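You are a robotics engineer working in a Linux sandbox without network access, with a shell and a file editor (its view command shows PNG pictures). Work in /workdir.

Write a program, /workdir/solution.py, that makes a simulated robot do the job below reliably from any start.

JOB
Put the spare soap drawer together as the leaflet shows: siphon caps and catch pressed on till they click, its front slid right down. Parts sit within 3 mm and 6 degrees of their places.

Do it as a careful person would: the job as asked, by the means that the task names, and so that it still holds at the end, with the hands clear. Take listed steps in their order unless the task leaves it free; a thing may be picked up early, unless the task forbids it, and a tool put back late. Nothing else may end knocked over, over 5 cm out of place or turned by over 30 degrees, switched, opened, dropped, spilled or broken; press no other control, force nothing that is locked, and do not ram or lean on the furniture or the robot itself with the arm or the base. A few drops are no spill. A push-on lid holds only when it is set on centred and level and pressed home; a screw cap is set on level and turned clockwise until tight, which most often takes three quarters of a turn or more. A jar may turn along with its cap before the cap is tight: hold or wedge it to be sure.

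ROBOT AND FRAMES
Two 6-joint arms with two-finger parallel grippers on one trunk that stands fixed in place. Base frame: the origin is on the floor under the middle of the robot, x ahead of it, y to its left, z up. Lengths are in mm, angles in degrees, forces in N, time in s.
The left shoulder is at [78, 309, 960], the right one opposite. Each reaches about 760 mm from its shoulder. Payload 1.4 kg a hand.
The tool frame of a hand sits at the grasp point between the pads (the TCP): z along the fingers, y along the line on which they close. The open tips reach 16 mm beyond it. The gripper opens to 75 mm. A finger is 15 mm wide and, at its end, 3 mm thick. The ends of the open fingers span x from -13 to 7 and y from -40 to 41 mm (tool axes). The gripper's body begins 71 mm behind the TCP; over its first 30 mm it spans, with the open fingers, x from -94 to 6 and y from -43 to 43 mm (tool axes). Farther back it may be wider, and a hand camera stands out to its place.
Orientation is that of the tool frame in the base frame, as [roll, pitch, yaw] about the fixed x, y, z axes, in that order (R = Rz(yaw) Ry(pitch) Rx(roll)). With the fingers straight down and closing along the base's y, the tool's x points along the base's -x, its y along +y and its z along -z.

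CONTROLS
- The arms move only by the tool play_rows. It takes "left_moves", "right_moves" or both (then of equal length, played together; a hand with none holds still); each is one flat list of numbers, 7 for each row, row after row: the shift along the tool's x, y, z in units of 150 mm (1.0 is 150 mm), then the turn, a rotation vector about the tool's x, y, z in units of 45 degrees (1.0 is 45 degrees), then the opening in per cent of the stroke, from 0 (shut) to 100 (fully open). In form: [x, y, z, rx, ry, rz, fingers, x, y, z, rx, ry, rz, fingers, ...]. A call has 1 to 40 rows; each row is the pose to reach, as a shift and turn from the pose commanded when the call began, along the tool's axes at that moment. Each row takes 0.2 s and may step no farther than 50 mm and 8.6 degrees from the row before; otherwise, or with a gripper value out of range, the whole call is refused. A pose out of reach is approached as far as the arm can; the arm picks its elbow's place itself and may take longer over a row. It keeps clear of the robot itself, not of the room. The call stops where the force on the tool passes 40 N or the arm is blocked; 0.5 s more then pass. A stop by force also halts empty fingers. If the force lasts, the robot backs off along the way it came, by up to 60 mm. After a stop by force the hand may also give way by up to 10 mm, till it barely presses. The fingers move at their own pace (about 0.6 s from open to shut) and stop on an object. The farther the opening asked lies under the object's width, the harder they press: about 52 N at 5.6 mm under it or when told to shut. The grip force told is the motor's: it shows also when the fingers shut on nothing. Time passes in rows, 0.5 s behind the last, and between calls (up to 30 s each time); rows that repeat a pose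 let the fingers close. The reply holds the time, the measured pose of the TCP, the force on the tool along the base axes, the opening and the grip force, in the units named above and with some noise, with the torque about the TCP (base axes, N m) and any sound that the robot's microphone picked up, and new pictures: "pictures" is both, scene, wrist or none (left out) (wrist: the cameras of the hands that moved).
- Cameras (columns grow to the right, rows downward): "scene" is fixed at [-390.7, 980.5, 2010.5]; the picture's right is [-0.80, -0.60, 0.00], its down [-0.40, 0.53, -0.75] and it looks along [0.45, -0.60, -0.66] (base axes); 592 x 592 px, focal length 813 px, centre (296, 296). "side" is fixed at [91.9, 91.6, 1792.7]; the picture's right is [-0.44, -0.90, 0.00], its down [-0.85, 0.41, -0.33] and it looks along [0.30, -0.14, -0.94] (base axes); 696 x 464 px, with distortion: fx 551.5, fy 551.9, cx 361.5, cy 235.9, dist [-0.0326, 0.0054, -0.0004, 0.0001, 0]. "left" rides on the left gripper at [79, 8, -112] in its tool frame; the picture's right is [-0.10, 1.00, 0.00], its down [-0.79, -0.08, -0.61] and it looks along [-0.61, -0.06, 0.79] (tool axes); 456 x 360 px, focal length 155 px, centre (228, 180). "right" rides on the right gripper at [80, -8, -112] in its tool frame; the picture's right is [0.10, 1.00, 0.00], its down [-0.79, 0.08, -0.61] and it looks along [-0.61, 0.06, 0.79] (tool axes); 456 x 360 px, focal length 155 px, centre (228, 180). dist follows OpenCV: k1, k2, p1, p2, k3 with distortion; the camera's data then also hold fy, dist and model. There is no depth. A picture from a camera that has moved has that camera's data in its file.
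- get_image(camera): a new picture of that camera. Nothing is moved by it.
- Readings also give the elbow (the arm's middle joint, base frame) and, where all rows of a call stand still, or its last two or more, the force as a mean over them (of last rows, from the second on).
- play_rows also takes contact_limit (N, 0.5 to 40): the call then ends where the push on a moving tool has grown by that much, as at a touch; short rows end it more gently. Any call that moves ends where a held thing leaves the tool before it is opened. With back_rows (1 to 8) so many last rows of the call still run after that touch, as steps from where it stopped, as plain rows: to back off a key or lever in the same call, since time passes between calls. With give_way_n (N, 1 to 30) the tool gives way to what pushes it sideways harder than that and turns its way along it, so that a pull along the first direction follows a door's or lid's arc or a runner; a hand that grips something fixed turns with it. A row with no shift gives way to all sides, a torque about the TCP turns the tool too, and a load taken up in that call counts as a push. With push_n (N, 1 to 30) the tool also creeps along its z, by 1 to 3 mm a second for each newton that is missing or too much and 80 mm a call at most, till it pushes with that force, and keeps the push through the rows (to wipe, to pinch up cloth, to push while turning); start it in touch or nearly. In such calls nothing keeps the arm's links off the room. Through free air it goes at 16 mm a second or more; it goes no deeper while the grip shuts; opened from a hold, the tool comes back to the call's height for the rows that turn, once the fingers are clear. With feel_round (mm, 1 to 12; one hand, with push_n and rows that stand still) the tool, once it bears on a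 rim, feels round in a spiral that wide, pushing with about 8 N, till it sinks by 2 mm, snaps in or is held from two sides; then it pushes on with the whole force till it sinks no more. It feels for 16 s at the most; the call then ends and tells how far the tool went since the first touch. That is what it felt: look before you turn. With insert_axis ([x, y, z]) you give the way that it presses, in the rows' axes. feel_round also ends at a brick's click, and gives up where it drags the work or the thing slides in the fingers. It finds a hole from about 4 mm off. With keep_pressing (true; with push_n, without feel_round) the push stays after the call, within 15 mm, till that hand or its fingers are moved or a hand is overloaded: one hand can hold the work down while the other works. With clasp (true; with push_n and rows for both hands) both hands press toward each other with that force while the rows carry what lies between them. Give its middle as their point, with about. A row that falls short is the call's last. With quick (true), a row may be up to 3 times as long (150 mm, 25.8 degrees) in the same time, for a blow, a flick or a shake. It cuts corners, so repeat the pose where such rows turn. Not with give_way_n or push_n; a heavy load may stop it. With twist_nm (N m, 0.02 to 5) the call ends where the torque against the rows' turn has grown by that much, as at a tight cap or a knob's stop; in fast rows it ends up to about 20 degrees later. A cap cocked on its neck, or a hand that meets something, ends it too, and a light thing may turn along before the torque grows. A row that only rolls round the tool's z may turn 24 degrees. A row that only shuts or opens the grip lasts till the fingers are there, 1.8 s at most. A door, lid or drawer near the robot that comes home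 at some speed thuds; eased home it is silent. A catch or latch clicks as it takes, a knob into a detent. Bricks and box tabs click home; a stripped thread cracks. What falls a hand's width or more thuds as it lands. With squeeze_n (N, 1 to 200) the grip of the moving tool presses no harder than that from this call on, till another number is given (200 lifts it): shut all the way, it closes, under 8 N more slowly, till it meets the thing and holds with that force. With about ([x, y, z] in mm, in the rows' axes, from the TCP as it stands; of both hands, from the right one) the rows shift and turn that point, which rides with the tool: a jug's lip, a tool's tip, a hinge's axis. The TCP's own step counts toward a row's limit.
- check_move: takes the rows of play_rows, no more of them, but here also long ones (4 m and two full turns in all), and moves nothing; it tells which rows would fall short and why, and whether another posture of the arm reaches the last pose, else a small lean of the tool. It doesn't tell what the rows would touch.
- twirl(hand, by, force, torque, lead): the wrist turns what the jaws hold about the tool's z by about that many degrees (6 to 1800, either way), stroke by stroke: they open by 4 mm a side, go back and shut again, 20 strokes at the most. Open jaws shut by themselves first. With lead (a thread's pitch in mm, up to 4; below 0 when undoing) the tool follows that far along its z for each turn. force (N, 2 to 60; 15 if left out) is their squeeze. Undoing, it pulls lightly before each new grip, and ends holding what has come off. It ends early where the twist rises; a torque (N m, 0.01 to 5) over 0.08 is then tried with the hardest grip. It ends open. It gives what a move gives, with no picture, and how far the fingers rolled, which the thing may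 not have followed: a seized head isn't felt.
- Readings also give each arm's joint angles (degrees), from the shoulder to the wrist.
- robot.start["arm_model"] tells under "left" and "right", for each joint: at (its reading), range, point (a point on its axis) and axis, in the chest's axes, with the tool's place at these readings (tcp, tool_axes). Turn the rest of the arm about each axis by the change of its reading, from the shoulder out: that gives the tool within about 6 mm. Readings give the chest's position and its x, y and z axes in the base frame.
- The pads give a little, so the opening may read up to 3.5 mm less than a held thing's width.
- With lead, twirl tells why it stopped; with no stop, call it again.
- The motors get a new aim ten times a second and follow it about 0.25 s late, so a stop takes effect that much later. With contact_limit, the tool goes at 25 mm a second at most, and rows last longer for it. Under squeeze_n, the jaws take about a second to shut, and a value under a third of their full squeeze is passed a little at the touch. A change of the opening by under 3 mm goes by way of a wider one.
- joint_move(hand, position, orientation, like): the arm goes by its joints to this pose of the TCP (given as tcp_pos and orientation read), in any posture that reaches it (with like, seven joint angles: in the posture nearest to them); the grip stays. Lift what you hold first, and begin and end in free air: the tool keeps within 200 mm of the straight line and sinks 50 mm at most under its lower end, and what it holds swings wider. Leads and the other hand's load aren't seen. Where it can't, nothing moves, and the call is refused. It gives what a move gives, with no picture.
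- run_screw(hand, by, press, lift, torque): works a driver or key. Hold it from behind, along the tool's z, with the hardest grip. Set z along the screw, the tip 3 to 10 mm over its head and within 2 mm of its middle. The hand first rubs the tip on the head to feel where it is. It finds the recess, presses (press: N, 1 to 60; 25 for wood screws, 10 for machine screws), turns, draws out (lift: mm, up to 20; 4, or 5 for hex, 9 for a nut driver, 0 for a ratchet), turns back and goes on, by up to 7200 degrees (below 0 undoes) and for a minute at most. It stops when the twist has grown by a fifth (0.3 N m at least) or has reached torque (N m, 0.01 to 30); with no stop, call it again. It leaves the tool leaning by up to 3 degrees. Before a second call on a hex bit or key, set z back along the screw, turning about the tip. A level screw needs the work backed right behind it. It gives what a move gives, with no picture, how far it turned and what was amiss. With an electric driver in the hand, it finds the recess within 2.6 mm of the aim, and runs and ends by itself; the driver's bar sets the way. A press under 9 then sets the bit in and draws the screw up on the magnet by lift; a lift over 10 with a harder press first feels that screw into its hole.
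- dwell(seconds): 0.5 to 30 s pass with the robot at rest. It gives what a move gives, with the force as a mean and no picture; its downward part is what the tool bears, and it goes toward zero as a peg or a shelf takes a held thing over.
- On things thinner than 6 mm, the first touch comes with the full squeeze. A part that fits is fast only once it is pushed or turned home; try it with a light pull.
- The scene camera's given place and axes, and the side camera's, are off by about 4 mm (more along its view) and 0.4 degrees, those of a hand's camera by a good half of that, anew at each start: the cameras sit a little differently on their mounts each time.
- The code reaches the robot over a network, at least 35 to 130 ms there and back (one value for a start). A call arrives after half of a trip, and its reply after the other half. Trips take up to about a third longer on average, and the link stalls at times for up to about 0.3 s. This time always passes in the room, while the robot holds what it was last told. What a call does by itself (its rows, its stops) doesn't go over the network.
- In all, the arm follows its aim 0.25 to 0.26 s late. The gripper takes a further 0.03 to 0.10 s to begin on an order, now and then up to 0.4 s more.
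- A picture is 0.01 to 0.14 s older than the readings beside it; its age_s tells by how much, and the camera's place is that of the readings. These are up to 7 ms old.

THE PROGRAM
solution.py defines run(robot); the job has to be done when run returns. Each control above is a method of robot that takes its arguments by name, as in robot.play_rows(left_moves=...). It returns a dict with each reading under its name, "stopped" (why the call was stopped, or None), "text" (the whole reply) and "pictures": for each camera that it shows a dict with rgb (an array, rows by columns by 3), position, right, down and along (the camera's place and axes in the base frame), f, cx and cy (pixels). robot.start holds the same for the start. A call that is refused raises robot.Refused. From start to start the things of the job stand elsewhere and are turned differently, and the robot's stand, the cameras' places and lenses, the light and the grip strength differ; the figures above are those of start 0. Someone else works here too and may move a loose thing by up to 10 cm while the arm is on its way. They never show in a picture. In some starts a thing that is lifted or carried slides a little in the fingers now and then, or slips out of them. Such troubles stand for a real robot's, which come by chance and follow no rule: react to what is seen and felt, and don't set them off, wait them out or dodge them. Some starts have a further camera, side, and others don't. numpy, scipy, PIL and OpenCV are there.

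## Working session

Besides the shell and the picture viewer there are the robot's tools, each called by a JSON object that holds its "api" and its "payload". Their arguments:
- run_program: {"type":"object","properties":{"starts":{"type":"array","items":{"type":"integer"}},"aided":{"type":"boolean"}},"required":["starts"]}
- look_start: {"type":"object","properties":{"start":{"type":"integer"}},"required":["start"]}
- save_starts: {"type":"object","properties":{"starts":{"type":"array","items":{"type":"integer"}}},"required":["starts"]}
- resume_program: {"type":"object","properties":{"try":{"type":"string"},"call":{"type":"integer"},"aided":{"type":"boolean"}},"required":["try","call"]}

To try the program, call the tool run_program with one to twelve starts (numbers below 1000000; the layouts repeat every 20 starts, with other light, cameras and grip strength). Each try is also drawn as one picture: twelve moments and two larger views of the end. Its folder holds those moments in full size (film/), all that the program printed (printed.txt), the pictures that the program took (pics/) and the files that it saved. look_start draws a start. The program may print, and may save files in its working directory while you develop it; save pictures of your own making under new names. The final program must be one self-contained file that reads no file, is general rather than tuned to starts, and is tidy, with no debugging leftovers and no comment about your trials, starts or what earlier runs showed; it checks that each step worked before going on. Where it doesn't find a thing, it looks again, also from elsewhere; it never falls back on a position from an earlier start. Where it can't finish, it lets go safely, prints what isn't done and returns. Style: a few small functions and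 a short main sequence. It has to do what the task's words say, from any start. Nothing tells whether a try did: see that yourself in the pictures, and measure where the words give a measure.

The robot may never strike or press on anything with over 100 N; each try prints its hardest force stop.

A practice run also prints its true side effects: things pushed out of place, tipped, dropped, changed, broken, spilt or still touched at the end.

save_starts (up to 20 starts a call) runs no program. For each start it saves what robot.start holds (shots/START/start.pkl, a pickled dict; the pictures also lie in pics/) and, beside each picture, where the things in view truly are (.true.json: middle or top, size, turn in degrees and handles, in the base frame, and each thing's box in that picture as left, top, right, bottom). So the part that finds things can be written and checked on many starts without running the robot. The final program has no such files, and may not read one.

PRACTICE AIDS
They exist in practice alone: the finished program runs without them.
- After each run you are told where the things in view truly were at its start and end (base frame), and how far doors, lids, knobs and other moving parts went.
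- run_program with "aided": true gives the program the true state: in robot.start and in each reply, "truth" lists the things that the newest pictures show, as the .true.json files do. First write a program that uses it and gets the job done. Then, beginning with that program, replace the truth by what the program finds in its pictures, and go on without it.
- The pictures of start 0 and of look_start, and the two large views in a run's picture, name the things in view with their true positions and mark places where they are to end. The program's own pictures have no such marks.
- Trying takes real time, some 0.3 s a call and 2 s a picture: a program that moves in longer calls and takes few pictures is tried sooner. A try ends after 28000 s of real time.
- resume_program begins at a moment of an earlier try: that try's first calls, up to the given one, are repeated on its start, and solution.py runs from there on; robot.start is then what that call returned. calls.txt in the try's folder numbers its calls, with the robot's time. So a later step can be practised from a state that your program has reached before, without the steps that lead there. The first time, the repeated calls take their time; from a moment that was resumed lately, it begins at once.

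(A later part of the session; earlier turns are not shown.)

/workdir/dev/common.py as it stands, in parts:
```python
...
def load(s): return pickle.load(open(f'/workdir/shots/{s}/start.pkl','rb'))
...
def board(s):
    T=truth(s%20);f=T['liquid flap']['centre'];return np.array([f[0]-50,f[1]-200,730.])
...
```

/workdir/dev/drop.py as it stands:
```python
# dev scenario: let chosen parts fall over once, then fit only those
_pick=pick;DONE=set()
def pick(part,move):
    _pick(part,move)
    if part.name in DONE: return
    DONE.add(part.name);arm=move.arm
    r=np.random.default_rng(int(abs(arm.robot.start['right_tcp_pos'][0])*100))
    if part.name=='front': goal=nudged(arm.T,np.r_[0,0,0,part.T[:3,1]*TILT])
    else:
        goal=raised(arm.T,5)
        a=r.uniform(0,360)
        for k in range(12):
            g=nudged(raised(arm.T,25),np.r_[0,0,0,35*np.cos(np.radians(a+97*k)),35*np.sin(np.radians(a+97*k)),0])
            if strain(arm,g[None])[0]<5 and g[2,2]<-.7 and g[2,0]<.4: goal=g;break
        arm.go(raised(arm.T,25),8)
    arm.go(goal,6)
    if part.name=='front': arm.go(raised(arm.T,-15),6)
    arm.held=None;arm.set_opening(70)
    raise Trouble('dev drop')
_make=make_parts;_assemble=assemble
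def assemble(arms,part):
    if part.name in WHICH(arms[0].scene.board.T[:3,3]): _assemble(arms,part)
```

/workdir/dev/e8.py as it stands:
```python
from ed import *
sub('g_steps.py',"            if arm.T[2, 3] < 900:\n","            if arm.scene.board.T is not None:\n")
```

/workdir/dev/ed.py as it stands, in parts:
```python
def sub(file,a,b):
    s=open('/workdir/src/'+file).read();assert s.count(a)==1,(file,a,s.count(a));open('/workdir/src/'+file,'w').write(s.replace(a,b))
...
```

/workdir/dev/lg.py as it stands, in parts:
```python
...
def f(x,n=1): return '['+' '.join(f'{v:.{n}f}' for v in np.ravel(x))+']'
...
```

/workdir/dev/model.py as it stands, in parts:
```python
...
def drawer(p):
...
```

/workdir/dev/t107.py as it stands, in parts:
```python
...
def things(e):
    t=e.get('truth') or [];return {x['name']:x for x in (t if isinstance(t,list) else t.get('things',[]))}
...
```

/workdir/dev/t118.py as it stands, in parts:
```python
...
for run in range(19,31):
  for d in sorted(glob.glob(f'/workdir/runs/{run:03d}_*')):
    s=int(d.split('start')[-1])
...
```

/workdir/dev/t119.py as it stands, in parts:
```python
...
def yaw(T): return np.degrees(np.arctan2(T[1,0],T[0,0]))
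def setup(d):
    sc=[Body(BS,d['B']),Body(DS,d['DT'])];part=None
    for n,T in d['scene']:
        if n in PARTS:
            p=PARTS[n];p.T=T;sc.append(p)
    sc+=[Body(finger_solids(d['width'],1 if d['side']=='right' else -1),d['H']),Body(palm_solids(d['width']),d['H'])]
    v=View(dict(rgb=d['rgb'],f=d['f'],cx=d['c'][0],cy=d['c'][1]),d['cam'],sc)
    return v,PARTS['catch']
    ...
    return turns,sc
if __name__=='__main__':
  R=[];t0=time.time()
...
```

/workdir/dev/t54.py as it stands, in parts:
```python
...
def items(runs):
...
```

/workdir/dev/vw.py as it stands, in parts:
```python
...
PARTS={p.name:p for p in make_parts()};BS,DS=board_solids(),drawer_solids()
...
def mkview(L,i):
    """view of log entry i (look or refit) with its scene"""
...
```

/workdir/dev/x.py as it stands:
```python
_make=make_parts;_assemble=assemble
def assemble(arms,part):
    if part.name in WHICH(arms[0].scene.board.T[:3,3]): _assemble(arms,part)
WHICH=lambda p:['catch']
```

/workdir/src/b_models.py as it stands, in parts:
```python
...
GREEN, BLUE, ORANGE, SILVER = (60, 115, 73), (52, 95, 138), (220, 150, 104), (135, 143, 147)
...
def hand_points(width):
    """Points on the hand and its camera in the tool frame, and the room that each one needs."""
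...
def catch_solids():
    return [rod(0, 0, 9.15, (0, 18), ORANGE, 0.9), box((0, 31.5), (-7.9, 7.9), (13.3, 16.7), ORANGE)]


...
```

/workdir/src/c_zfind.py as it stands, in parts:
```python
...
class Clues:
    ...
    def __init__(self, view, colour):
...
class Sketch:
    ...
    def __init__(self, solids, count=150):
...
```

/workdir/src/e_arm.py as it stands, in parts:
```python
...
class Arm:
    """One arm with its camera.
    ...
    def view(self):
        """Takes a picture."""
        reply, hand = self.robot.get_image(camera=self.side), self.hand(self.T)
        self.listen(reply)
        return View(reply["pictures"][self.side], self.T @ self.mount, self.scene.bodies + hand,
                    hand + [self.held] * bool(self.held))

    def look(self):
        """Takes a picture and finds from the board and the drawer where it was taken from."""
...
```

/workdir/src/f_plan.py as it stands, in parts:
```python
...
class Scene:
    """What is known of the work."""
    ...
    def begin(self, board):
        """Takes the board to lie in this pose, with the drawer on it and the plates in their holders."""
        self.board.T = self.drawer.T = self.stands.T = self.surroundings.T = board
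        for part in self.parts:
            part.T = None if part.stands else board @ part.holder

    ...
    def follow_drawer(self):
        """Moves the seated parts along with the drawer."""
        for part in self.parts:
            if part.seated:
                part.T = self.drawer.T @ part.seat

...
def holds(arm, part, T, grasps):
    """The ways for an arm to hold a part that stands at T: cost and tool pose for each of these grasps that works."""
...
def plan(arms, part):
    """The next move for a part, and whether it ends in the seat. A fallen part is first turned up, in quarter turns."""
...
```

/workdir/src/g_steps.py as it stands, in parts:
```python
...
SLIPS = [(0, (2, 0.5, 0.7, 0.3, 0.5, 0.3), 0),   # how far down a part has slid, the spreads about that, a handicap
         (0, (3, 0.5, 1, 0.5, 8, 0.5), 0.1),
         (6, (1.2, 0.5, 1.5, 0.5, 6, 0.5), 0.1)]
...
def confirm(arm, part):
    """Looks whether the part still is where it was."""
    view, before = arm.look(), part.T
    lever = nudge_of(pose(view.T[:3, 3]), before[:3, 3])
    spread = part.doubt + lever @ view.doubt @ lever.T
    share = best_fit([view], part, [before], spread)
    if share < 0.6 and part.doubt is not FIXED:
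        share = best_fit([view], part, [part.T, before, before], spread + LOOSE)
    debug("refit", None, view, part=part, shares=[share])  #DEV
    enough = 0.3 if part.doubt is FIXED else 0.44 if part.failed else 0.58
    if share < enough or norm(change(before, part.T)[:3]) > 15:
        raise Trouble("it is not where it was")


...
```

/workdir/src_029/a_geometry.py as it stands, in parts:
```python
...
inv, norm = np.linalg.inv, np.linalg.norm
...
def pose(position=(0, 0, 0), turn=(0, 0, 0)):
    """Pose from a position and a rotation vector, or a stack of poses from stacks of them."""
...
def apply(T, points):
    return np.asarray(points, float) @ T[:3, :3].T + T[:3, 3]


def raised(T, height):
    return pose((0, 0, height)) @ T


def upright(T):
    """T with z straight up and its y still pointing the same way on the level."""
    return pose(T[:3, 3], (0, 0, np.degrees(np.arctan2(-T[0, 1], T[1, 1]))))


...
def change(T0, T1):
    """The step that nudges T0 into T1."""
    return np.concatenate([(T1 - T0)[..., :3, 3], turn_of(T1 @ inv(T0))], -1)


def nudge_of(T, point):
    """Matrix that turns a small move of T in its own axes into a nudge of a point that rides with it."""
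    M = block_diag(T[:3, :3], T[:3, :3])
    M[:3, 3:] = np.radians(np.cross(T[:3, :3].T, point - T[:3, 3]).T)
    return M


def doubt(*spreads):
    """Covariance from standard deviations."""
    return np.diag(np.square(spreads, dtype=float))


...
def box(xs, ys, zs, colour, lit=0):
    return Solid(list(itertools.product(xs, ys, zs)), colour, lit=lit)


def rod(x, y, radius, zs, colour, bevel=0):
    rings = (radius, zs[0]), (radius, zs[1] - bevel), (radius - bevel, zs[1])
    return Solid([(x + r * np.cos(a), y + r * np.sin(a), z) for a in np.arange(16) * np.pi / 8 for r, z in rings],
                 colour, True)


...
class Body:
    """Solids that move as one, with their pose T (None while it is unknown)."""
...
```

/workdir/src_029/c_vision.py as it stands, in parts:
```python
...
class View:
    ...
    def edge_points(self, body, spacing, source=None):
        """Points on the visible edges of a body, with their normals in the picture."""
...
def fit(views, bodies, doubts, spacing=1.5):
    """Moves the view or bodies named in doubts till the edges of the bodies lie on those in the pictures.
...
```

View /workdir/v/a.png

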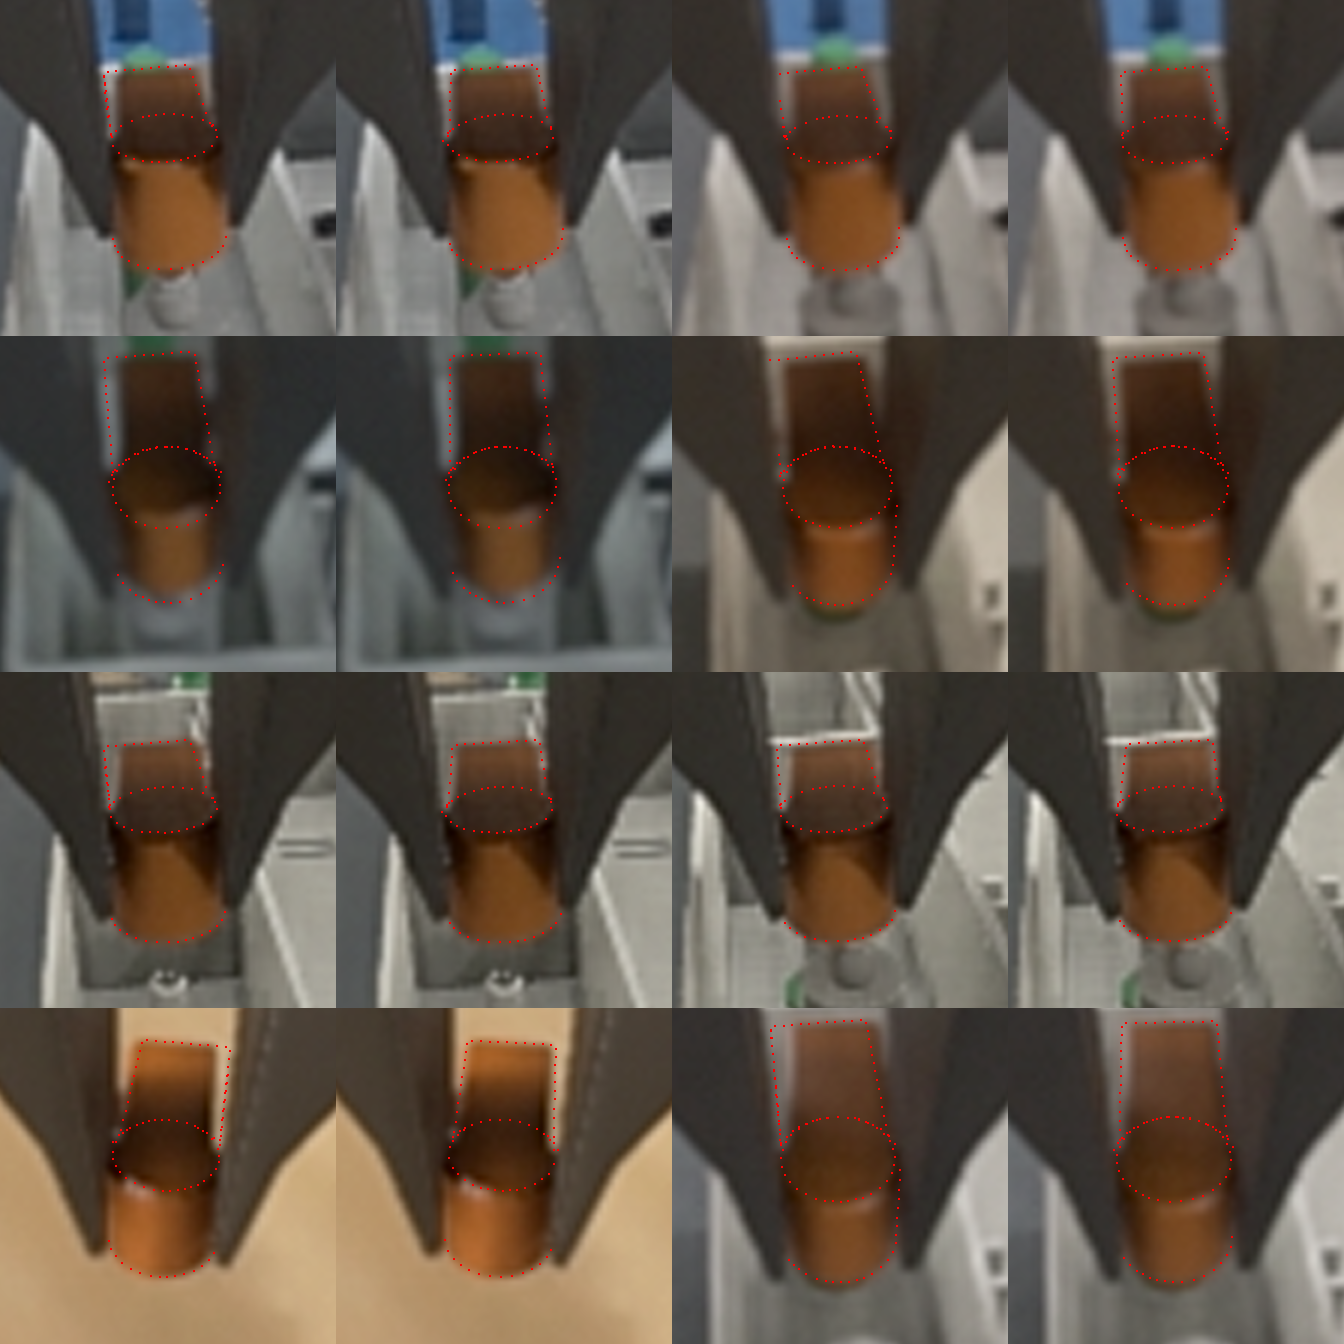

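```bash
cd /workdir/dev; cat > t120.py <<'E'
from t119 import *
D=[d for d in D if d['s']!=6013]
def trial(colour,hw=7.9,spin=4,starts=(0,),length=31.5):
  R=[];p=PARTS['catch'];Body.__init__(p,[rod(0, 0, 9.15, (0, 18), colour, 0.9), box((0, length), (-hw, hw), (13.3, 16.7), colour)])
  for d in D:
    v,p=setup(d)
    res=[]
    for a in starts:
        start=d['T0'];p.T=start@pose(turn=(0,0,a));lever=nudge_of(upright(d['tool']),start[:3,3]);spread=lever@doubt(*SLIPS[0][1])@lever.T+doubt(0,0,0,0,0,spin)
        share=fit([v],[p],{p:spread},1).shares[0];step=change(start,p.T)
        res.append((share,share,p.T))
    _,share,T=max(res,key=lambda r:r[0])
    err=(apply(T,(11.5,0,9))-d['B'][:3,3]-(np.array(d['truth']['centre'])-d['O']))@upright(d['tool'])[:3,:3]
    R.append(((yaw(T)-d['truth']['yaw']+180)%360-180,*err,share))
  R=np.array(R)
  print(colour,hw,spin,starts,length,'mean',f(R.mean(0),2),'std',f(R.std(0),2),'worst yaw',f(np.sort(abs(R[:,0]))[-6:]),flush=True)
if __name__=='__main__':
  for c in [ORANGE,(160,100,60)]:
    for hw in (7.5,7,6.5): trial(c,hw)
    trial(c,7,2,(-3,0,3))
E
time python t120.py
```

```text
(220, 150, 104) 7.5 4 (0,) 31.5 mean [0.08 1.17 -0.14 -0.02 0.75] std [1.08 1.11 0.58 1.13 0.08] worst yaw [2.3 3.0 3.3 3.4 4.8 4.9]
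(220, 150, 104) 7 4 (0,) 31.5 mean [0.02 1.14 -0.13 -0.01 0.71] std [1.50 1.13 0.63 1.17 0.07] worst yaw [2.9 3.8 3.8 4.5 4.7 7.0]
(220, 150, 104) 6.5 4 (0,) 31.5 mean [0.38 1.18 -0.14 -0.03 0.67] std [2.01 1.14 0.80 1.17 0.08] worst yaw [3.6 3.7 4.2 4.7 4.7 5.7]
(220, 150, 104) 7 2 (-3, 0, 3) 31.5 mean [0.08 1.16 -0.13 -0.01 0.72] std [1.72 1.10 0.64 1.17 0.06] worst yaw [3.3 3.4 3.7 4.1 4.4 4.6]
(160, 100, 60) 7.5 4 (0,) 31.5 mean [0.07 1.17 -0.13 -0.03 0.76] std [1.14 1.13 0.57 1.11 0.08] worst yaw [2.3 3.1 3.6 4.2 4.6 4.8]
(160, 100, 60) 7 4 (0,) 31.5 mean [0.09 1.15 -0.14 -0.03 0.72] std [1.39 1.14 0.63 1.14 0.07] worst yaw [2.5 2.7 3.8 4.1 4.6 4.7]
(160, 100, 60) 6.5 4 (0,) 31.5 mean [0.42 1.18 -0.11 -0.05 0.67] std [1.98 1.12 0.76 1.15 0.08] worst yaw [3.6 3.6 4.2 4.6 4.6 5.4]
(160, 100, 60) 7 2 (-3, 0, 3) 31.5 mean [0.02 1.15 -0.17 -0.03 0.73] std [1.72 1.16 0.62 1.16 0.06] worst yaw [3.4 3.6 3.7 4.1 4.5 4.6]
real	2m8.336s
user	2m3.619s
sys	0m4.670s
```

```bash
cd /workdir/dev; cat > t122.py <<'E'
from t120 import *
import sys
if sys.argv[1]=='0':
  for c in [ORANGE,(190,125,80),(160,100,60),(120,72,45)]:
    trial(c,7.55,2,(-3,0,3))
else:
  for c in [ORANGE,(160,100,60)]:
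    trial(c,7.55,2);trial(c,7.55,8);trial(c,7.55,3,(-2.5,2.5))
E
(python t122.py 0 & python t122.py 1; wait)
```

```text
(220, 150, 104) 7.55 2 (0,) 31.5 mean [0.12 1.18 -0.14 -0.03 0.75] std [1.10 1.13 0.58 1.15 0.08] worst yaw [2.7 2.9 3.3 3.6 4.6 4.7]
(220, 150, 104) 7.55 8 (0,) 31.5 mean [0.07 1.16 -0.14 -0.02 0.75] std [1.09 1.11 0.58 1.14 0.08] worst yaw [2.4 2.6 3.3 3.3 4.7 4.9]
(220, 150, 104) 7.55 2 (-3, 0, 3) 31.5 mean [-0.12 1.16 -0.18 -0.02 0.76] std [1.36 1.13 0.58 1.14 0.08] worst yaw [2.8 3.1 3.1 3.5 4.7 5.4]
(220, 150, 104) 7.55 3 (-2.5, 2.5) 31.5 mean [-0.27 1.16 -0.19 -0.02 0.75] std [1.29 1.13 0.54 1.14 0.08] worst yaw [2.6 2.9 3.0 3.2 3.9 4.7]
(160, 100, 60) 7.55 2 (0,) 31.5 mean [0.13 1.18 -0.12 -0.05 0.75] std [1.10 1.12 0.57 1.12 0.08] worst yaw [2.5 3.1 3.7 3.8 4.5 4.7]
(190, 125, 80) 7.55 2 (-3, 0, 3) 31.5 mean [-0.14 1.14 -0.18 -0.03 0.77] std [1.39 1.16 0.56 1.12 0.08] worst yaw [3.2 3.2 3.2 3.5 4.7 5.4]
(160, 100, 60) 7.55 8 (0,) 31.5 mean [0.12 1.17 -0.12 -0.04 0.76] std [1.12 1.12 0.58 1.11 0.08] worst yaw [2.8 3.2 3.4 4.3 4.6 4.8]
(160, 100, 60) 7.55 3 (-2.5, 2.5) 31.5 mean [-0.38 1.15 -0.20 -0.04 0.76] std [1.27 1.12 0.53 1.12 0.08] worst yaw [2.4 2.5 2.6 2.8 4.5 4.7]
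(160, 100, 60) 7.55 2 (-3, 0, 3) 31.5 mean [-0.16 1.17 -0.18 -0.05 0.77] std [1.39 1.13 0.56 1.11 0.08] worst yaw [3.1 3.1 3.2 3.4 4.7 5.4]
(120, 72, 45) 7.55 2 (-3, 0, 3) 31.5 mean [-0.25 1.11 -0.18 -0.04 0.76] std [1.50 1.17 0.57 1.12 0.08] worst yaw [3.4 3.5 3.6 4.3 4.7 5.4]
```

```bash
cd /workdir/dev; cat > t122.py <<'E'
from t119 import *
D=[d for d in D if d['s']!=6013]
def trial(hw=7.5,length=31.5,zs=(13.3,16.7),r=9.15,top=18,foot=0):
  R=[];p=PARTS['catch'];Body.__init__(p,[rod(0, 0, r, (foot, top), ORANGE, 0.9), box((0, length), (-hw, hw), zs, ORANGE)])
  for d in D:
    v,p=setup(d)
    p.T=start=d['T0'];lever=nudge_of(upright(d['tool']),start[:3,3]);spread=lever@doubt(*SLIPS[0][1])@lever.T+doubt(0,0,0,0,0,4)
    share=fit([v],[p],{p:spread},1).shares[0];T=p.T
    err=(apply(T,(11.5,0,9))-d['B'][:3,3]-(np.array(d['truth']['centre'])-d['O']))@upright(d['tool'])[:3,:3]
    R.append(((yaw(T)-d['truth']['yaw']+180)%360-180,*err,share))
  R=np.array(R)
  print(hw,length,zs,r,top,foot,'mean',f(R.mean(0),3),'std',f(R.std(0),2),'worst yaw',f(np.sort(abs(R[:,0]))[-6:]),flush=True)
if sys.argv[1]=='0':
  trial();trial(length=32);trial(length=30.5);trial(zs=(13.5,17.5));trial(zs=(14,18));trial(zs=(13,16))
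else:
  trial(r=8.8);trial(r=9);trial(r=9,top=18.5);trial(r=9,foot=0.5);trial(r=8.9,length=32,zs=(14,17))
E
(python t122.py 0 & python t122.py 1; wait)
```

```text
7.5 31.5 (13.3, 16.7) 8.8 18 0 mean [0.115 0.970 -0.145 0.053 0.749] std [1.11 1.08 0.60 1.13 0.08] worst yaw [2.5 2.8 3.3 3.9 4.8 4.8]
7.5 31.5 (13.3, 16.7) 9.15 18 0 mean [0.081 1.167 -0.143 -0.018 0.748] std [1.08 1.11 0.58 1.13 0.08] worst yaw [2.3 3.0 3.3 3.4 4.8 4.9]
7.5 31.5 (13.3, 16.7) 9 18 0 mean [0.074 1.084 -0.146 0.013 0.754] std [1.10 1.09 0.58 1.13 0.08] worst yaw [2.3 2.8 3.4 3.4 4.8 4.8]
7.5 32 (13.3, 16.7) 9.15 18 0 mean [0.079 1.346 -0.140 -0.077 0.747] std [1.12 1.09 0.59 1.16 0.08] worst yaw [2.7 2.9 3.3 3.5 4.8 4.9]
7.5 31.5 (13.3, 16.7) 9 18.5 0 mean [0.071 1.003 -0.135 -0.061 0.754] std [1.11 1.11 0.59 1.15 0.08] worst yaw [2.2 2.8 3.4 3.5 4.8 4.8]
7.5 30.5 (13.3, 16.7) 9.15 18 0 mean [0.107 0.837 -0.149 0.083 0.732] std [1.25 1.23 0.60 1.19 0.07] worst yaw [2.3 2.8 2.9 3.3 5.9 7.5]
7.5 31.5 (13.3, 16.7) 9 18 0.5 mean [0.142 0.940 -0.136 0.024 0.742] std [1.07 1.06 0.59 1.14 0.09] worst yaw [2.3 2.8 3.2 3.8 4.8 4.8]
7.5 31.5 (13.5, 17.5) 9.15 18 0 mean [0.173 1.111 -0.144 -0.125 0.741] std [1.05 1.04 0.61 1.16 0.09] worst yaw [2.6 2.8 3.2 3.5 4.8 4.8]
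7.5 32 (14, 17) 8.9 18 0 mean [0.149 1.076 -0.140 -0.076 0.757] std [1.11 1.02 0.60 1.11 0.09] worst yaw [2.4 2.6 3.3 3.8 4.8 4.8]
7.5 31.5 (14, 18) 9.15 18 0 mean [0.260 0.921 -0.131 -0.147 0.787] std [1.09 1.17 0.62 1.17 0.08] worst yaw [2.8 2.9 3.4 3.7 4.8 5.0]
7.5 31.5 (13, 16) 9.15 18 0 mean [-0.002 1.244 -0.145 0.034 0.731] std [1.27 1.15 0.59 1.17 0.08] worst yaw [2.4 2.8 2.9 3.3 5.8 7.4]
```

```bash
cd /workdir/dev; python - <<'E'
from ed import *
sub('b_models.py','(-7.9, 7.9), (13.3, 16.7)','(-7.5, 7.5), (13.3, 16.7)')
E
cat > t123.py <<'E'
from vw import *
from lg import f
R={}
for run in (27,28,29,30):
  for d in sorted(glob.glob(f'/workdir/runs/{run:03d}_*')):
    s=int(d.split('start')[-1]);L=log(run,s)
    for i,e in enumerate(L):
        if e['kind']=='plan':
            j=next((j for j in range(i,len(L)) if L[j]['kind']=='refit'),None)
            if j is None: continue
            try: v=mkview(L,j);b=v.named[L[j]['part']]
            except Exception: continue
            n=len(v.edge_points(b,1.5)[0]);v.scene=[b];m=len(v.edge_points(b,1.5)[0])
            R.setdefault(e['name'],[]).append((n,m,L[j]['shares'][0],s))
for k,r in R.items():
    r=sorted(r);print(k,len(r),[(a,b,round(float(c),2),s) for a,b,c,s in r[:12]],'median',r[len(r)//2][:2])
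E
python t123.py
```

```text
green cap 37 [(97, 111, 0.71, 3018), (97, 112, 0.75, 6019), (97, 113, 0.75, 3002), (98, 113, 0.85, 5004), (98, 113, 0.85, 5039), (99, 114, 0.68, 6004), (100, 116, 0.64, 5016), (101, 116, 0.77, 5019), (101, 116, 0.81, 6002), (103, 120, 0.87, 3003), (104, 121, 0.72, 3021), (105, 122, 0.83, 6016)] median (107, 124)
blue cap 39 [(93, 109, 0.69, 6019), (93, 109, 0.79, 6016), (94, 110, 0.66, 5039), (94, 111, 0.79, 6002), (95, 111, 0.27, 5016), (95, 111, 0.78, 3018), (96, 111, 0.67, 3021), (96, 111, 0.71, 6004), (97, 112, 0.42, 5004), (97, 113, 0.44, 5011), (98, 114, 0.65, 6011), (98, 114, 0.7, 3002)] median (103, 119)
cover 55 [(270, 295, 0.88, 5016), (271, 332, 0.92, 3008), (279, 336, 0.84, 5023), (284, 335, 0.96, 3003), (286, 307, 0.95, 6016), (291, 315, 0.86, 3016), (301, 339, 0.91, 3007), (307, 358, 0.92, 6011), (310, 347, 0.89, 3021), (310, 359, 0.93, 3002), (313, 352, 0.93, 3003), (314, 362, 0.93, 6002)] median (330, 365)
comb 36 [(117, 145, 0.84, 3007), (117, 145, 0.89, 3018), (117, 146, 0.85, 6004), (118, 148, 0.81, 3008), (119, 147, 0.85, 3009), (119, 148, 0.76, 5006), (119, 149, 0.79, 6005), (119, 149, 0.85, 5004), (120, 149, 0.9, 6002), (120, 149, 0.9, 5015), (120, 151, 0.84, 5016), (121, 149, 0.81, 6011)] median (123, 150)
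flap 36 [(117, 145, 0.8, 3007), (117, 146, 0.84, 3009), (119, 148, 0.77, 6011), (119, 149, 0.84, 3003), (121, 151, 0.8, 5014), (122, 153, 0.74, 3016), (123, 151, 0.79, 5016), (123, 153, 0.77, 6016), (123, 153, 0.8, 5011), (123, 153, 0.83, 5023), (123, 153, 0.86, 6007), (124, 152, 0.8, 5015)] median (130, 161)
catch 82 [(0, 123, 0.0, 6102), (0, 124, 0.0, 6102), (0, 124, 0.0, 6102), (0, 124, 0.0, 6102), (1, 124, 0.0, 6102), (1, 124, 0.0, 6102), (1, 124, 0.0, 6102), (1, 124, 0.0, 6102), (90, 127, 0.85, 3020), (91, 109, 0.86, 6000), (95, 123, 0.86, 6100), (95, 124, 0.81, 5019)] median (112, 112)
front 47 [(229, 271, 0.91, 5011), (239, 278, 0.82, 5000), (245, 284, 0.91, 5016), (245, 285, 0.81, 3016), (248, 288, 0.79, 3020), (249, 285, 0.78, 6015), (256, 303, 0.85, 5016), (269, 287, 0.86, 6011), (278, 278, 0.86, 5015), (326, 357, 0.73, 6000), (331, 365, 0.87, 6016), (350, 350, 0.79, 5023)] median (363, 363)
```

```bash
cd /workdir/dev; python - <<'E'
from ed import *
sub('g_steps.py','''    view, before = arm.look(), part.T
    lever = nudge_of(pose(view.T[:3, 3]), before[:3, 3])
''','''    view, before = arm.look(), part.T
    if len(view.edge_points(part, 1.5)[0]) < 40:   # hidden from here, so only the fingers can tell
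        return
    lever = nudge_of(pose(view.T[:3, 3]), before[:3, 3])
''')
E
cd /workdir; (cat dev/drop.py; echo "WHICH=lambda p:['catch'];TILT=17") > dev/x.py; dev/mk.sh dev/x.py
```

```text
(no output)
```

{"api": "run_program", "payload": {"starts": [6102,6104,6106,6108,6110,6112,6114,6116], "aided": true}}

```text
start 6102: the program ran to its end; ended at 219 s after 82 calls; force stops 0; side effects: none; picture: runs/031_start6102/film.png
truly, at the start (base frame, mm): softener cover middle [262.0, 68.0, 741.0], turned 81.0 degrees; liquid flap middle [435.0, 120.0, 767.0], turned -90.0 degrees; lint comb middle [435.0, 195.0, 767.0], turned -90.0 degrees; drawer front middle [383.0, -377.0, 769.0], turned 98.0 degrees; blue siphon cap middle [455.0, -280.0, 764.0], turned -90.0 degrees; green siphon cap middle [390.0, -280.0, 764.0], turned -90.0 degrees; release catch middle [317.0, -280.0, 739.0], turned 144.0 degrees; spare soap drawer middle [385.0, -72.0, 762.0], turned -90.0 degrees; dark work board middle [385.0, -80.0, 734.0], turned -90.0 degrees; drawer leaflet middle [658.0, -27.0, 853.0], turned -88.0 degrees
truly, at the end (base frame, mm): softener cover middle [262.0, 68.0, 741.0], turned 81.0 degrees; liquid flap middle [435.0, 120.0, 767.0], turned -90.0 degrees; lint comb middle [435.0, 195.0, 767.0], turned -90.0 degrees; drawer front middle [383.0, -377.0, 769.0], turned 98.0 degrees; blue siphon cap middle [455.0, -280.0, 764.0], turned -90.0 degrees; green siphon cap middle [390.0, -280.0, 764.0], turned -90.0 degrees; release catch middle [316.0, -263.0, 739.0], turned -169.0 degrees; spare soap drawer middle [385.0, -72.0, 762.0], turned -90.0 degrees; dark work board middle [385.0, -80.0, 734.0], turned -90.0 degrees
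Stopped: no grasp brings the catch to its place. Not fitted: green cap, blue cap, cover, comb, flap, catch, front

start 6104: the program ran to its end; ended at 119 s after 28 calls; force stops 0; side effects: none; picture: runs/031_start6104/film.png
truly, at the start (base frame, mm): softener cover middle [335.0, 277.0, 740.0], turned -64.0 degrees; liquid flap middle [385.0, 120.0, 767.0], turned -90.0 degrees; lint comb middle [385.0, 195.0, 767.0], turned -90.0 degrees; drawer front middle [335.0, -364.0, 769.0], turned -90.0 degrees; blue siphon cap middle [405.0, -280.0, 764.0], turned -90.0 degrees; green siphon cap middle [340.0, -280.0, 764.0], turned -90.0 degrees; release catch middle [295.0, -274.0, 739.0], turned 143.0 degrees; spare soap drawer middle [335.0, -72.0, 762.0], turned -90.0 degrees; dark work board middle [335.0, -80.0, 734.0], turned -90.0 degrees; drawer leaflet middle [613.0, -57.0, 853.0], turned -80.0 degrees
truly, at the end (base frame, mm): softener cover middle [335.0, 277.0, 740.0], turned -64.0 degrees; liquid flap middle [385.0, 120.0, 767.0], turned -90.0 degrees; lint comb middle [385.0, 195.0, 767.0], turned -90.0 degrees; drawer front middle [335.0, -364.0, 769.0], turned -90.0 degrees; blue siphon cap middle [405.0, -280.0, 764.0], turned -90.0 degrees; green siphon cap middle [340.0, -280.0, 764.0], turned -90.0 degrees; release catch middle [295.0, -274.0, 739.0], turned 143.0 degrees; spare soap drawer middle [335.0, -72.0, 762.0], turned -90.0 degrees; dark work board middle [335.0, -80.0, 734.0], turned -90.0 degrees
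Stopped: no grasp brings the catch to its place. Not fitted: green cap, blue cap, cover, comb, flap, catch, front

start 6106: the program ran to its end; ended at 303 s after 145 calls; force stops 0; side effects: none; picture: runs/031_start6106/film.png
truly, at the start (base frame, mm): softener cover middle [360.0, 225.0, 749.0], turned -23.0 degrees; liquid flap middle [485.0, 220.0, 767.0], turned -90.0 degrees; lint comb middle [485.0, 295.0, 767.0], turned -90.0 degrees; drawer front middle [435.0, -264.0, 769.0], turned -90.0 degrees; blue siphon cap middle [505.0, -180.0, 764.0], turned -90.0 degrees; green siphon cap middle [440.0, -180.0, 764.0], turned -90.0 degrees; release catch middle [365.0, -186.0, 739.0], turned -90.0 degrees
truly, at the end (base frame, mm): softener cover middle [360.0, 225.0, 749.0], turned -23.0 degrees; liquid flap middle [485.0, 220.0, 767.0], turned -90.0 degrees; lint comb middle [485.0, 295.0, 767.0], turned -90.0 degrees; drawer front middle [435.0, -264.0, 769.0], turned -90.0 degrees; blue siphon cap middle [505.0, -180.0, 764.0], turned -90.0 degrees; green siphon cap middle [440.0, -180.0, 764.0], turned -90.0 degrees; release catch middle [472.0, 133.0, 794.0], turned -90.0 degrees

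start 6108: the program ran to its end; ended at 250 s after 84 calls; force stops 0; side effects: none; picture: runs/031_start6108/film.png
truly, at the start (base frame, mm): softener cover middle [236.0, 14.0, 734.0], turned 90.0 degrees; liquid flap middle [435.0, 170.0, 767.0], turned -90.0 degrees; lint comb middle [435.0, 245.0, 767.0], turned -90.0 degrees; drawer front middle [385.0, -314.0, 769.0], turned -90.0 degrees; blue siphon cap middle [455.0, -230.0, 764.0], turned -90.0 degrees; green siphon cap middle [390.0, -230.0, 764.0], turned -90.0 degrees; release catch middle [315.0, -237.0, 739.0], turned -90.0 degrees; spare soap drawer middle [385.0, -22.0, 762.0], turned -90.0 degrees; dark work board middle [385.0, -30.0, 734.0], turned -90.0 degrees; drawer leaflet middle [662.0, -91.0, 853.0], turned -103.0 degrees
truly, at the end (base frame, mm): softener cover middle [236.0, 14.0, 734.0], turned 90.0 degrees; liquid flap middle [435.0, 170.0, 767.0], turned -90.0 degrees; lint comb middle [435.0, 245.0, 767.0], turned -90.0 degrees; drawer front middle [385.0, -314.0, 769.0], turned -90.0 degrees; blue siphon cap middle [455.0, -230.0, 764.0], turned -90.0 degrees; green siphon cap middle [390.0, -230.0, 764.0], turned -90.0 degrees; release catch middle [306.0, -243.0, 737.0], turned -68.0 degrees
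Stopped: no grasp brings the catch to its place. Not fitted: green cap, blue cap, cover, comb, flap, catch, front

start 6110: the program ran to its end; ended at 164 s after 61 calls; force stops 0; side effects: none; picture: runs/031_start6110/film.png
truly, at the start (base frame, mm): softener cover middle [432.0, 218.0, 740.0], turned -22.0 degrees; liquid flap middle [485.0, 70.0, 767.0], turned -90.0 degrees; lint comb middle [485.0, 145.0, 767.0], turned -90.0 degrees; drawer front middle [435.0, -414.0, 769.0], turned -90.0 degrees; blue siphon cap middle [505.0, -330.0, 764.0], turned -90.0 degrees; green siphon cap middle [412.0, -334.0, 764.0], turned -76.0 degrees; release catch middle [365.0, -337.0, 739.0], turned -90.0 degrees
truly, at the end (base frame, mm): softener cover middle [432.0, 218.0, 740.0], turned -22.0 degrees; liquid flap middle [485.0, 70.0, 767.0], turned -90.0 degrees; lint comb middle [485.0, 145.0, 767.0], turned -90.0 degrees; drawer front middle [435.0, -414.0, 769.0], turned -90.0 degrees; blue siphon cap middle [505.0, -330.0, 764.0], turned -90.0 degrees; green siphon cap middle [412.0, -334.0, 764.0], turned -76.0 degrees; release catch middle [357.0, -360.0, 737.0], turned -95.0 degrees; spare soap drawer middle [435.0, -122.0, 762.0], turned -90.0 degrees; dark work board middle [435.0, -130.0, 734.0], turned -90.0 degrees
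Stopped: no grasp brings the catch to its place. Not fitted: green cap, blue cap, cover, comb, flap, catch, front

start 6112: the program ran to its end; ended at 169 s after 63 calls; force stops 0; side effects: none; picture: runs/031_start6112/film.png
truly, at the start (base frame, mm): softener cover middle [332.0, 321.0, 741.0], turned -61.0 degrees; liquid flap middle [435.0, 170.0, 767.0], turned -90.0 degrees; lint comb middle [435.0, 245.0, 767.0], turned -90.0 degrees; drawer front middle [385.0, -314.0, 769.0], turned -90.0 degrees; blue siphon cap middle [455.0, -230.0, 764.0], turned -90.0 degrees; green siphon cap middle [390.0, -230.0, 764.0], turned -90.0 degrees; release catch middle [348.0, -237.0, 739.0], turned 121.0 degrees; spare soap drawer middle [385.0, -22.0, 762.0], turned -90.0 degrees; dark work board middle [385.0, -30.0, 734.0], turned -90.0 degrees; drawer leaflet middle [656.0, -113.0, 853.0], turned -91.0 degrees
truly, at the end (base frame, mm): softener cover middle [332.0, 321.0, 741.0], turned -61.0 degrees; liquid flap middle [435.0, 170.0, 767.0], turned -90.0 degrees; lint comb middle [435.0, 245.0, 767.0], turned -90.0 degrees; drawer front middle [385.0, -315.0, 769.0], turned -90.0 degrees; blue siphon cap middle [455.0, -230.0, 764.0], turned -90.0 degrees; green siphon cap middle [390.0, -230.0, 764.0], turned -90.0 degrees; release catch middle [337.0, -218.0, 737.0], turned 135.0 degrees
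Stopped: no grasp brings the catch to its place. Not fitted: green cap, blue cap, cover, comb, flap, catch, front

start 6114: the program ran to its end; ended at 200 s after 77 calls; force stops 0; side effects: none; picture: runs/031_start6114/film.png
truly, at the start (base frame, mm): softener cover middle [473.0, 378.0, 740.0], turned 34.0 degrees; liquid flap middle [435.0, 220.0, 767.0], turned -90.0 degrees; lint comb middle [435.0, 295.0, 767.0], turned -90.0 degrees; drawer front middle [385.0, -264.0, 769.0], turned -90.0 degrees; blue siphon cap middle [455.0, -180.0, 764.0], turned -90.0 degrees; green siphon cap middle [390.0, -180.0, 764.0], turned -90.0 degrees; release catch middle [315.0, -187.0, 739.0], turned -90.0 degrees
truly, at the end (base frame, mm): softener cover middle [473.0, 378.0, 740.0], turned 34.0 degrees; liquid flap middle [435.0, 220.0, 767.0], turned -90.0 degrees; lint comb middle [435.0, 295.0, 767.0], turned -90.0 degrees; drawer front middle [385.0, -264.0, 769.0], turned -90.0 degrees; blue siphon cap middle [455.0, -180.0, 764.0], turned -90.0 degrees; green siphon cap middle [390.0, -180.0, 764.0], turned -90.0 degrees; release catch middle [326.0, -193.0, 739.0], turned -108.0 degrees
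Stopped: no grasp brings the catch to its place. Not fitted: green cap, blue cap, cover, comb, flap, catch, front

start 6116: the program ran to its end; ended at 213 s after 86 calls; force stops 0; side effects: none; picture: runs/031_start6116/film.png
truly, at the start (base frame, mm): softener cover middle [230.0, 265.0, 749.0], turned -110.0 degrees; liquid flap middle [385.0, 220.0, 767.0], turned -90.0 degrees; lint comb middle [385.0, 295.0, 767.0], turned -90.0 degrees; drawer front middle [325.0, -283.0, 769.0], turned 89.0 degrees; blue siphon cap middle [405.0, -180.0, 764.0], turned -90.0 degrees; green siphon cap middle [340.0, -180.0, 764.0], turned -90.0 degrees; release catch middle [265.0, -187.0, 739.0], turned -90.0 degrees; spare soap drawer middle [335.0, 28.0, 762.0], turned -90.0 degrees; dark work board middle [335.0, 20.0, 734.0], turned -90.0 degrees; drawer leaflet middle [586.0, -56.0, 853.0], turned -95.0 degrees
truly, at the end (base frame, mm): softener cover middle [230.0, 265.0, 749.0], turned -110.0 degrees; liquid flap middle [385.0, 220.0, 767.0], turned -90.0 degrees; lint comb middle [385.0, 295.0, 767.0], turned -90.0 degrees; drawer front middle [325.0, -283.0, 769.0], turned 89.0 degrees; blue siphon cap middle [405.0, -180.0, 764.0], turned -90.0 degrees; green siphon cap middle [340.0, -180.0, 764.0], turned -90.0 degrees; release catch middle [286.0, -193.0, 739.0], turned -115.0 degrees; spare soap drawer middle [335.0, 29.0, 762.0], turned -90.0 degrees
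Stopped: no grasp brings the catch to its place. Not fitted: green cap, blue cap, cover, comb, flap, catch, front
```

```bash
cd /workdir/dev; python lg.py 31 2>&1 | cut -c1-220; cat t50.py; cat > t124.py <<'E'
from vw import *
from lg import f
from t107 import things
run=int(sys.argv[1])
for d in sorted(glob.glob(f'/workdir/runs/{run:03d}_*')):
  s=int(d.split('start')[-1]);L=log(run,s);print('==',s)
  for i,e in enumerate(L):
    if e['kind']=='find' and e['part']==sys.argv[2]:
        t=things(e).get({'catch':'release catch','front':'drawer front'}[sys.argv[2]])
        print(i,'none' if e['pT'] is None else (f(e['pT'][:3,3]),f(e['pT'][:3,2],2),f(e['pT'][:3,0],2)),'%.2f'%e['share'],t and (t['centre'],t['yaw'],t['tilt']))
E
python t124.py 31 catch
```

```text
== start 6102 t 154 cpu 77
 <2 board 0.84> F10green:0.79 F11blue :0.78 F13catch:0.89 F14front:0.91 F23cover:0.98t13
#26 catch r6: <47 ground 1.6 F6> TROUBLE60 dev drop F74catch:0.92t89
== start 6104 t 119 cpu 84
 <3 board 0.92> F11green:0.72 F12blue :0.77 F14catch:0.92 F15front:0.82?0.81 F24cover:0.96t6 F34front:0.73
== start 6106 t 303 cpu 92
 <3 board 0.81> F11green:0.75 F12blue :0.73 F14catch:0.83 F15front:0.86 F24cover:0.96t13
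#27 catch l9: <57 ground 0.9 F4> TROUBLE72 dev drop F96catch:0.94
#99 catch l10: <130 ground 0.9 F4> s170:0.9*
== start 6108 t 187 cpu 98
 <3 board 0.68> F11green:0.78 F12blue :0.32 F13cover:0.94 F14catch:0.82 F15front:0.83?0.72 F33blue :0.69
#36 catch r7: <56 ground 2.4 F6> TROUBLE70 dev drop F84catch:0.62t89
== start 6110 t 164 cpu 72
 <2 board 0.73> F10green:0.67 F11blue :0.78 F13catch:0.89 F14front:0.88 F23cover:0.98t8
#26 catch r9: <49 ground 1.8 F5> TROUBLE61 dev drop F75catch:0.61t174
== start 6112 t 169 cpu 77
 <3 board 0.77> F11green:0.73 F12blue :0.80 F14catch:0.77t6 F15front:0.68 F24cover:0.97t6
#27 catch r8: <47 ground -0.7 F8> TROUBLE63 dev drop F77catch:0.68t93
== start 6114 t 200 cpu 90
 <3 board 0.66> F11green:0.72 F12blue :0.78 F14catch:0.83 F15front:0.79 F24cover:0.96t6
#27 catch l7: <56 ground 1.0 F4> TROUBLE67 dev drop F91catch:0.88t91
== start 6116 t 213 cpu 89
 <3 board 0.76> L6[0.6 0.8][2.3 7.6 8.0]!2 F11green:0.74 F12blue :0.67 F14catch:0.76 F15front:0.65 F24cover:0.95t21
#27 catch l6: <56 ground 0.8 F6> U66[0.8 -1.0 2.2] TROUBLE73 dev drop (out of reach74) (out of reach77) (out of reach80) F100catch:0.89t89
from h import *
from lg import f
import h
class R: pass
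Arm.reaches=lambda *a:True
for s in map(int,sys.argv[1].split(',')):
    r=R();r.start=load(s);sc=Scene();arms=[Arm(r,k,sc) for k in('right','left')];O=board(s);tr=truth(s)
    sc.begin(pose(O));P={p.name:p for p in sc.parts}
    SH={'green cap':'green siphon cap','blue cap':'blue siphon cap','cover':'softener cover','catch':'release catch','front':'drawer front','flap':'liquid flap','comb':'lint comb'}
    for n,p in P.items(): p.T=truepose(tr[SH[n]])
    if s in S9:
        V=list(views9(['L0','L1'],[s]));p=P['cover']
        for v in V: v.scene+=[p]
        best_fit(V,p,[p.T@pose(turn=(a,b,0)) for a in(-15,0,15) for b in (-10,0,10)],LOOSE*2)
    out=[];t=time.time()
    for p in sc.parts:
        for k in range(3):
            try: m,last=plan(arms,p)
            except Trouble: out.append(p.name+' FAIL');break
            cam=apply(m.start,(79,0,-112))
            if p.name in('cover','catch') or m.cost>7 or not last: out.append(f"{p.name[:5]} {m.arm.side[0]}{m.cost:.0f}"+(f" w{m.grasp.width:.0f} z{f(m.start[:3,2])} cam{f(cam,0)}" if p.name=='cover' and k==0 else f" tips{apply(m.start,hand_points(30)[0])[:,2].min()-730:.0f}" if p.name=='catch' else '')+('' if last else ' >'+f((m.end@inv(m.grasp.T))[:2,3]-O[:2],0)))
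            p.T=m.end@inv(m.grasp.T)
            if last: break
    print(s,' | '.join(out),round(time.time()-t),flush=True)
== 6102
13 ('[325.2 -283.6 730.5]', '[0.00 -0.00 1.00]', '[-0.80 0.59 0.00]') 0.89 ([317.0, -280.0, 739.0], 144.0, 0)
74 ('[327.6 -266.7 740.0]', '[-0.18 0.98 0.01]', '[-0.98 -0.18 -0.04]') 0.92 ([316.0, -263.0, 739.0], -169.0, 90)
== 6104
14 ('[304.2 -280.2 730.3]', '[0.00 -0.00 1.00]', '[-0.80 0.60 0.00]') 0.92 ([295.0, -274.0, 739.0], 143.0, 0)
== 6106
14 ('[367.6 -168.5 730.9]', '[-0.00 0.00 1.00]', '[0.01 -1.00 0.00]') 0.83 ([365.0, -186.0, 739.0], -90.0, 0)
87 none 0.00 ([368.0, -170.0, 739.0], -115.0, 0)
96 ('[374.8 -153.0 731.0]', '[0.00 0.00 1.00]', '[-0.40 -0.91 0.00]') 0.94 ([368.0, -170.0, 739.0], -115.0, 0)
== 6108
14 ('[314.9 -219.2 730.9]', '[0.00 0.00 1.00]', '[0.01 -1.00 0.00]') 0.82 ([315.0, -237.0, 739.0], -90.0, 0)
84 ('[309.1 -222.9 739.8]', '[-0.92 -0.38 0.02]', '[0.38 -0.92 -0.07]') 0.62 ([306.0, -243.0, 737.0], -68.0, 30)
== 6110
13 ('[362.9 -326.2 729.3]', '[0.00 0.00 1.00]', '[0.02 -1.00 0.00]') 0.89 ([365.0, -337.0, 739.0], -90.0, 0)
75 ('[356.7 -350.0 745.1]', '[-0.05 -0.10 -0.99]', '[-0.07 -0.99 0.10]') 0.61 ([357.0, -360.0, 737.0], -95.0, 30)
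== 6112
14 ('[355.3 -253.0 732.8]', '[-0.10 0.00 1.00]', '[-0.51 0.86 -0.05]') 0.77 ([348.0, -237.0, 739.0], 121.0, 0)
77 ('[336.9 -207.0 727.3]', '[-0.74 -0.67 -0.06]', '[0.56 -0.67 0.48]') 0.68 ([337.0, -218.0, 737.0], 135.0, 30)
== 6114
14 ('[314.1 -171.6 728.3]', '[-0.00 0.00 1.00]', '[0.02 -1.00 0.00]') 0.83 ([315.0, -187.0, 739.0], -90.0, 0)
82 none 0.00 ([326.0, -193.0, 739.0], -108.0, 90)
91 ('[319.4 -177.3 739.4]', '[0.96 -0.27 -0.03]', '[-0.27 -0.96 -0.07]') 0.88 ([326.0, -193.0, 739.0], -108.0, 90)
== 6116
14 ('[266.3 -163.6 731.3]', '[-0.00 -0.00 1.00]', '[0.01 -1.00 -0.00]') 0.76 ([265.0, -187.0, 739.0], -90.0, 0)
91 none 0.00 ([286.0, -193.0, 739.0], -115.0, 90)
100 ('[283.8 -168.1 742.2]', '[0.91 -0.41 0.02]', '[-0.41 -0.91 -0.06]') 0.89 ([286.0, -193.0, 739.0], -115.0, 90)
```

```bash
cd /workdir/dev; cat > t125.py <<'E'
from vw import *
from lg import f
from t107 import things,origin
class R: pass
Arm.reaches=lambda *a:True
def setup(run,s,name='catch',true=False):
    L=log(run,s);r=R();r.start=load(s%20);sc=Scene();arms=[Arm(r,k,sc) for k in('right','left')]
    i=max(i for i,e in enumerate(L) if e['kind']=='find' and e['part']==name);e=L[i]
    a=next(L[j] for j in range(i,0,-1) if L[j]['kind']=='look');P=a['poses'];sc.begin(P[0][1]);sc.drawer.T=P[1][1]
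    for p,(n,T) in zip(sc.parts,P[2:9]): p.T=T
    for p in sc.parts:
        if p.name==name: break
        p.seated=True
    sc.follow_drawer();p.T=e['pT']
    return arms,p
def chain(arms,p):
    out=[];O=arms[0].scene.board.T[:3,3]
    for k in range(5):
        try: m,last=plan(arms,p)
        except Trouble: out.append('FAIL');break
        p.T=m.end@inv(m.grasp.T)
        out.append(f"{m.arm.side[0]}{m.cost:.0f} w{m.grasp.width:.0f} tips{apply(m.start,hand_points(30)[0])[:,2].min()-730:.0f} z{f(m.start[:3,2])}"+('' if last else ' >'+f(p.T[:2,3]-O[:2],0)+f(p.T[:3,2])))
        if last: break
    return ' | '.join(out)
if __name__=='__main__':
  for s in map(int,sys.argv[2].split(',')):
    arms,p=setup(int(sys.argv[1]),s);t=time.time();print(s,f(p.T[:3,3]-arms[0].scene.board.T[:3,3]),f(p.T[:3,2]),chain(arms,p),round(time.time()-t),flush=True)
E
(python t125.py 31 6104,6102,6108,6110 & python t125.py 31 6112,6114,6116; python t125.py 29 6002;  wait)
```

```text
6104 [-31.2 -201.3 0.7] [0.0 -0.0 1.0] r7 w18 tips2 z[0.1 -0.0 -1.0] 1
6112 [-48.9 -171.9 0.2] [-0.7 -0.7 -0.1] FAIL 94
6102 [-56.5 -190.0 10.1] [-0.2 1.0 0.0] FAIL 101
6114 [-64.6 -200.6 11.7] [1.0 -0.3 -0.0] FAIL 139
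6108 [-75.7 -198.7 9.7] [-0.9 -0.4 0.0] FAIL 151
6110 [-76.4 -218.9 16.1] [-0.1 -0.1 -1.0] FAIL 45
6116 [-52.5 -199.1 11.0] [0.9 -0.4 0.0] FAIL 100
6002 [21.1 -245.6 19.6] [0.0 -0.0 -1.0] FAIL 50
```

```bash
cd /workdir/dev; cat > t126.py <<'E'
from t125 import *
for run,s in ((31,6102),(31,6114),(31,6116),(29,6002)):
    arms,p=setup(run,s);sc=arms[0].scene;print(s,f(p.T[:3,3]-sc.board.T[:3,3]),f(p.T[:3,2],2),'low',apply(p.T,p.corners)[:,2].min()-sc.board.T[2,3])
    for lift in (0,2):
      for a in arms:
        H=holds(a,p,raised(p.T,lift),p.grasps);print('  ',lift,a.side,[(g.width,round(c),f(T[:3,2],1),round(np.degrees(np.arcsin(T[2,0])))) for g,(c,T) in H.items()][:12])
E
python t126.py
```

```text
6102 [-56.5 -190.0 10.1] [-0.18 0.98 0.01] low 0.9663872608733755
   0 right [(40.6, 11, '[0.1 -0.1 -1.0]', -5), (40.6, 11, '[0.0 0.2 -1.0]', -11), (40.6, 11, '[0.0 0.1 -1.0]', 3), (40.6, 11, '[0.1 -0.2 -1.0]', -13), (40.6, 16, '[0.0 0.2 -1.0]', 11), (40.6, 12, '[0.1 -0.4 -0.9]', -21), (40.6, 13, '[0.1 -0.5 -0.9]', -29)]
   0 left []
   2 right [(40.6, 11, '[0.1 -0.1 -1.0]', -5), (40.6, 10, '[0.1 -0.1 -1.0]', -5), (40.6, 11, '[0.0 0.2 -1.0]', -11), (40.6, 11, '[0.0 0.1 -1.0]', 3), (40.6, 10, '[0.0 0.1 -1.0]', 3), (40.6, 11, '[0.1 -0.2 -1.0]', -13), (40.6, 16, '[0.0 0.2 -1.0]', 11), (40.6, 13, '[0.0 0.2 -1.0]', 11), (40.6, 12, '[0.1 -0.4 -0.9]', -21), (40.6, 13, '[0.1 -0.5 -0.9]', -29)]
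   2 left []
6114 [-64.6 -200.6 11.7] [0.96 -0.27 -0.03] low 1.4627101249075167
   0 right [(40.6, 13, '[0.4 -0.0 -0.9]', -24)]
   0 left []
   2 right [(40.6, 15, '[0.3 -0.0 -1.0]', -16), (40.6, 13, '[0.4 -0.0 -0.9]', -24)]
   2 left []
6116 [-52.5 -199.1 11.0] [0.91 -0.41 0.02] low 1.834082648360436
   0 right []
   0 left []
   2 right []
   2 left []
6002 [21.1 -245.6 19.6] [0.04 -0.00 -1.00] low 1.310435606756755
   0 right []
   0 left []
   2 right []
   2 left []
```

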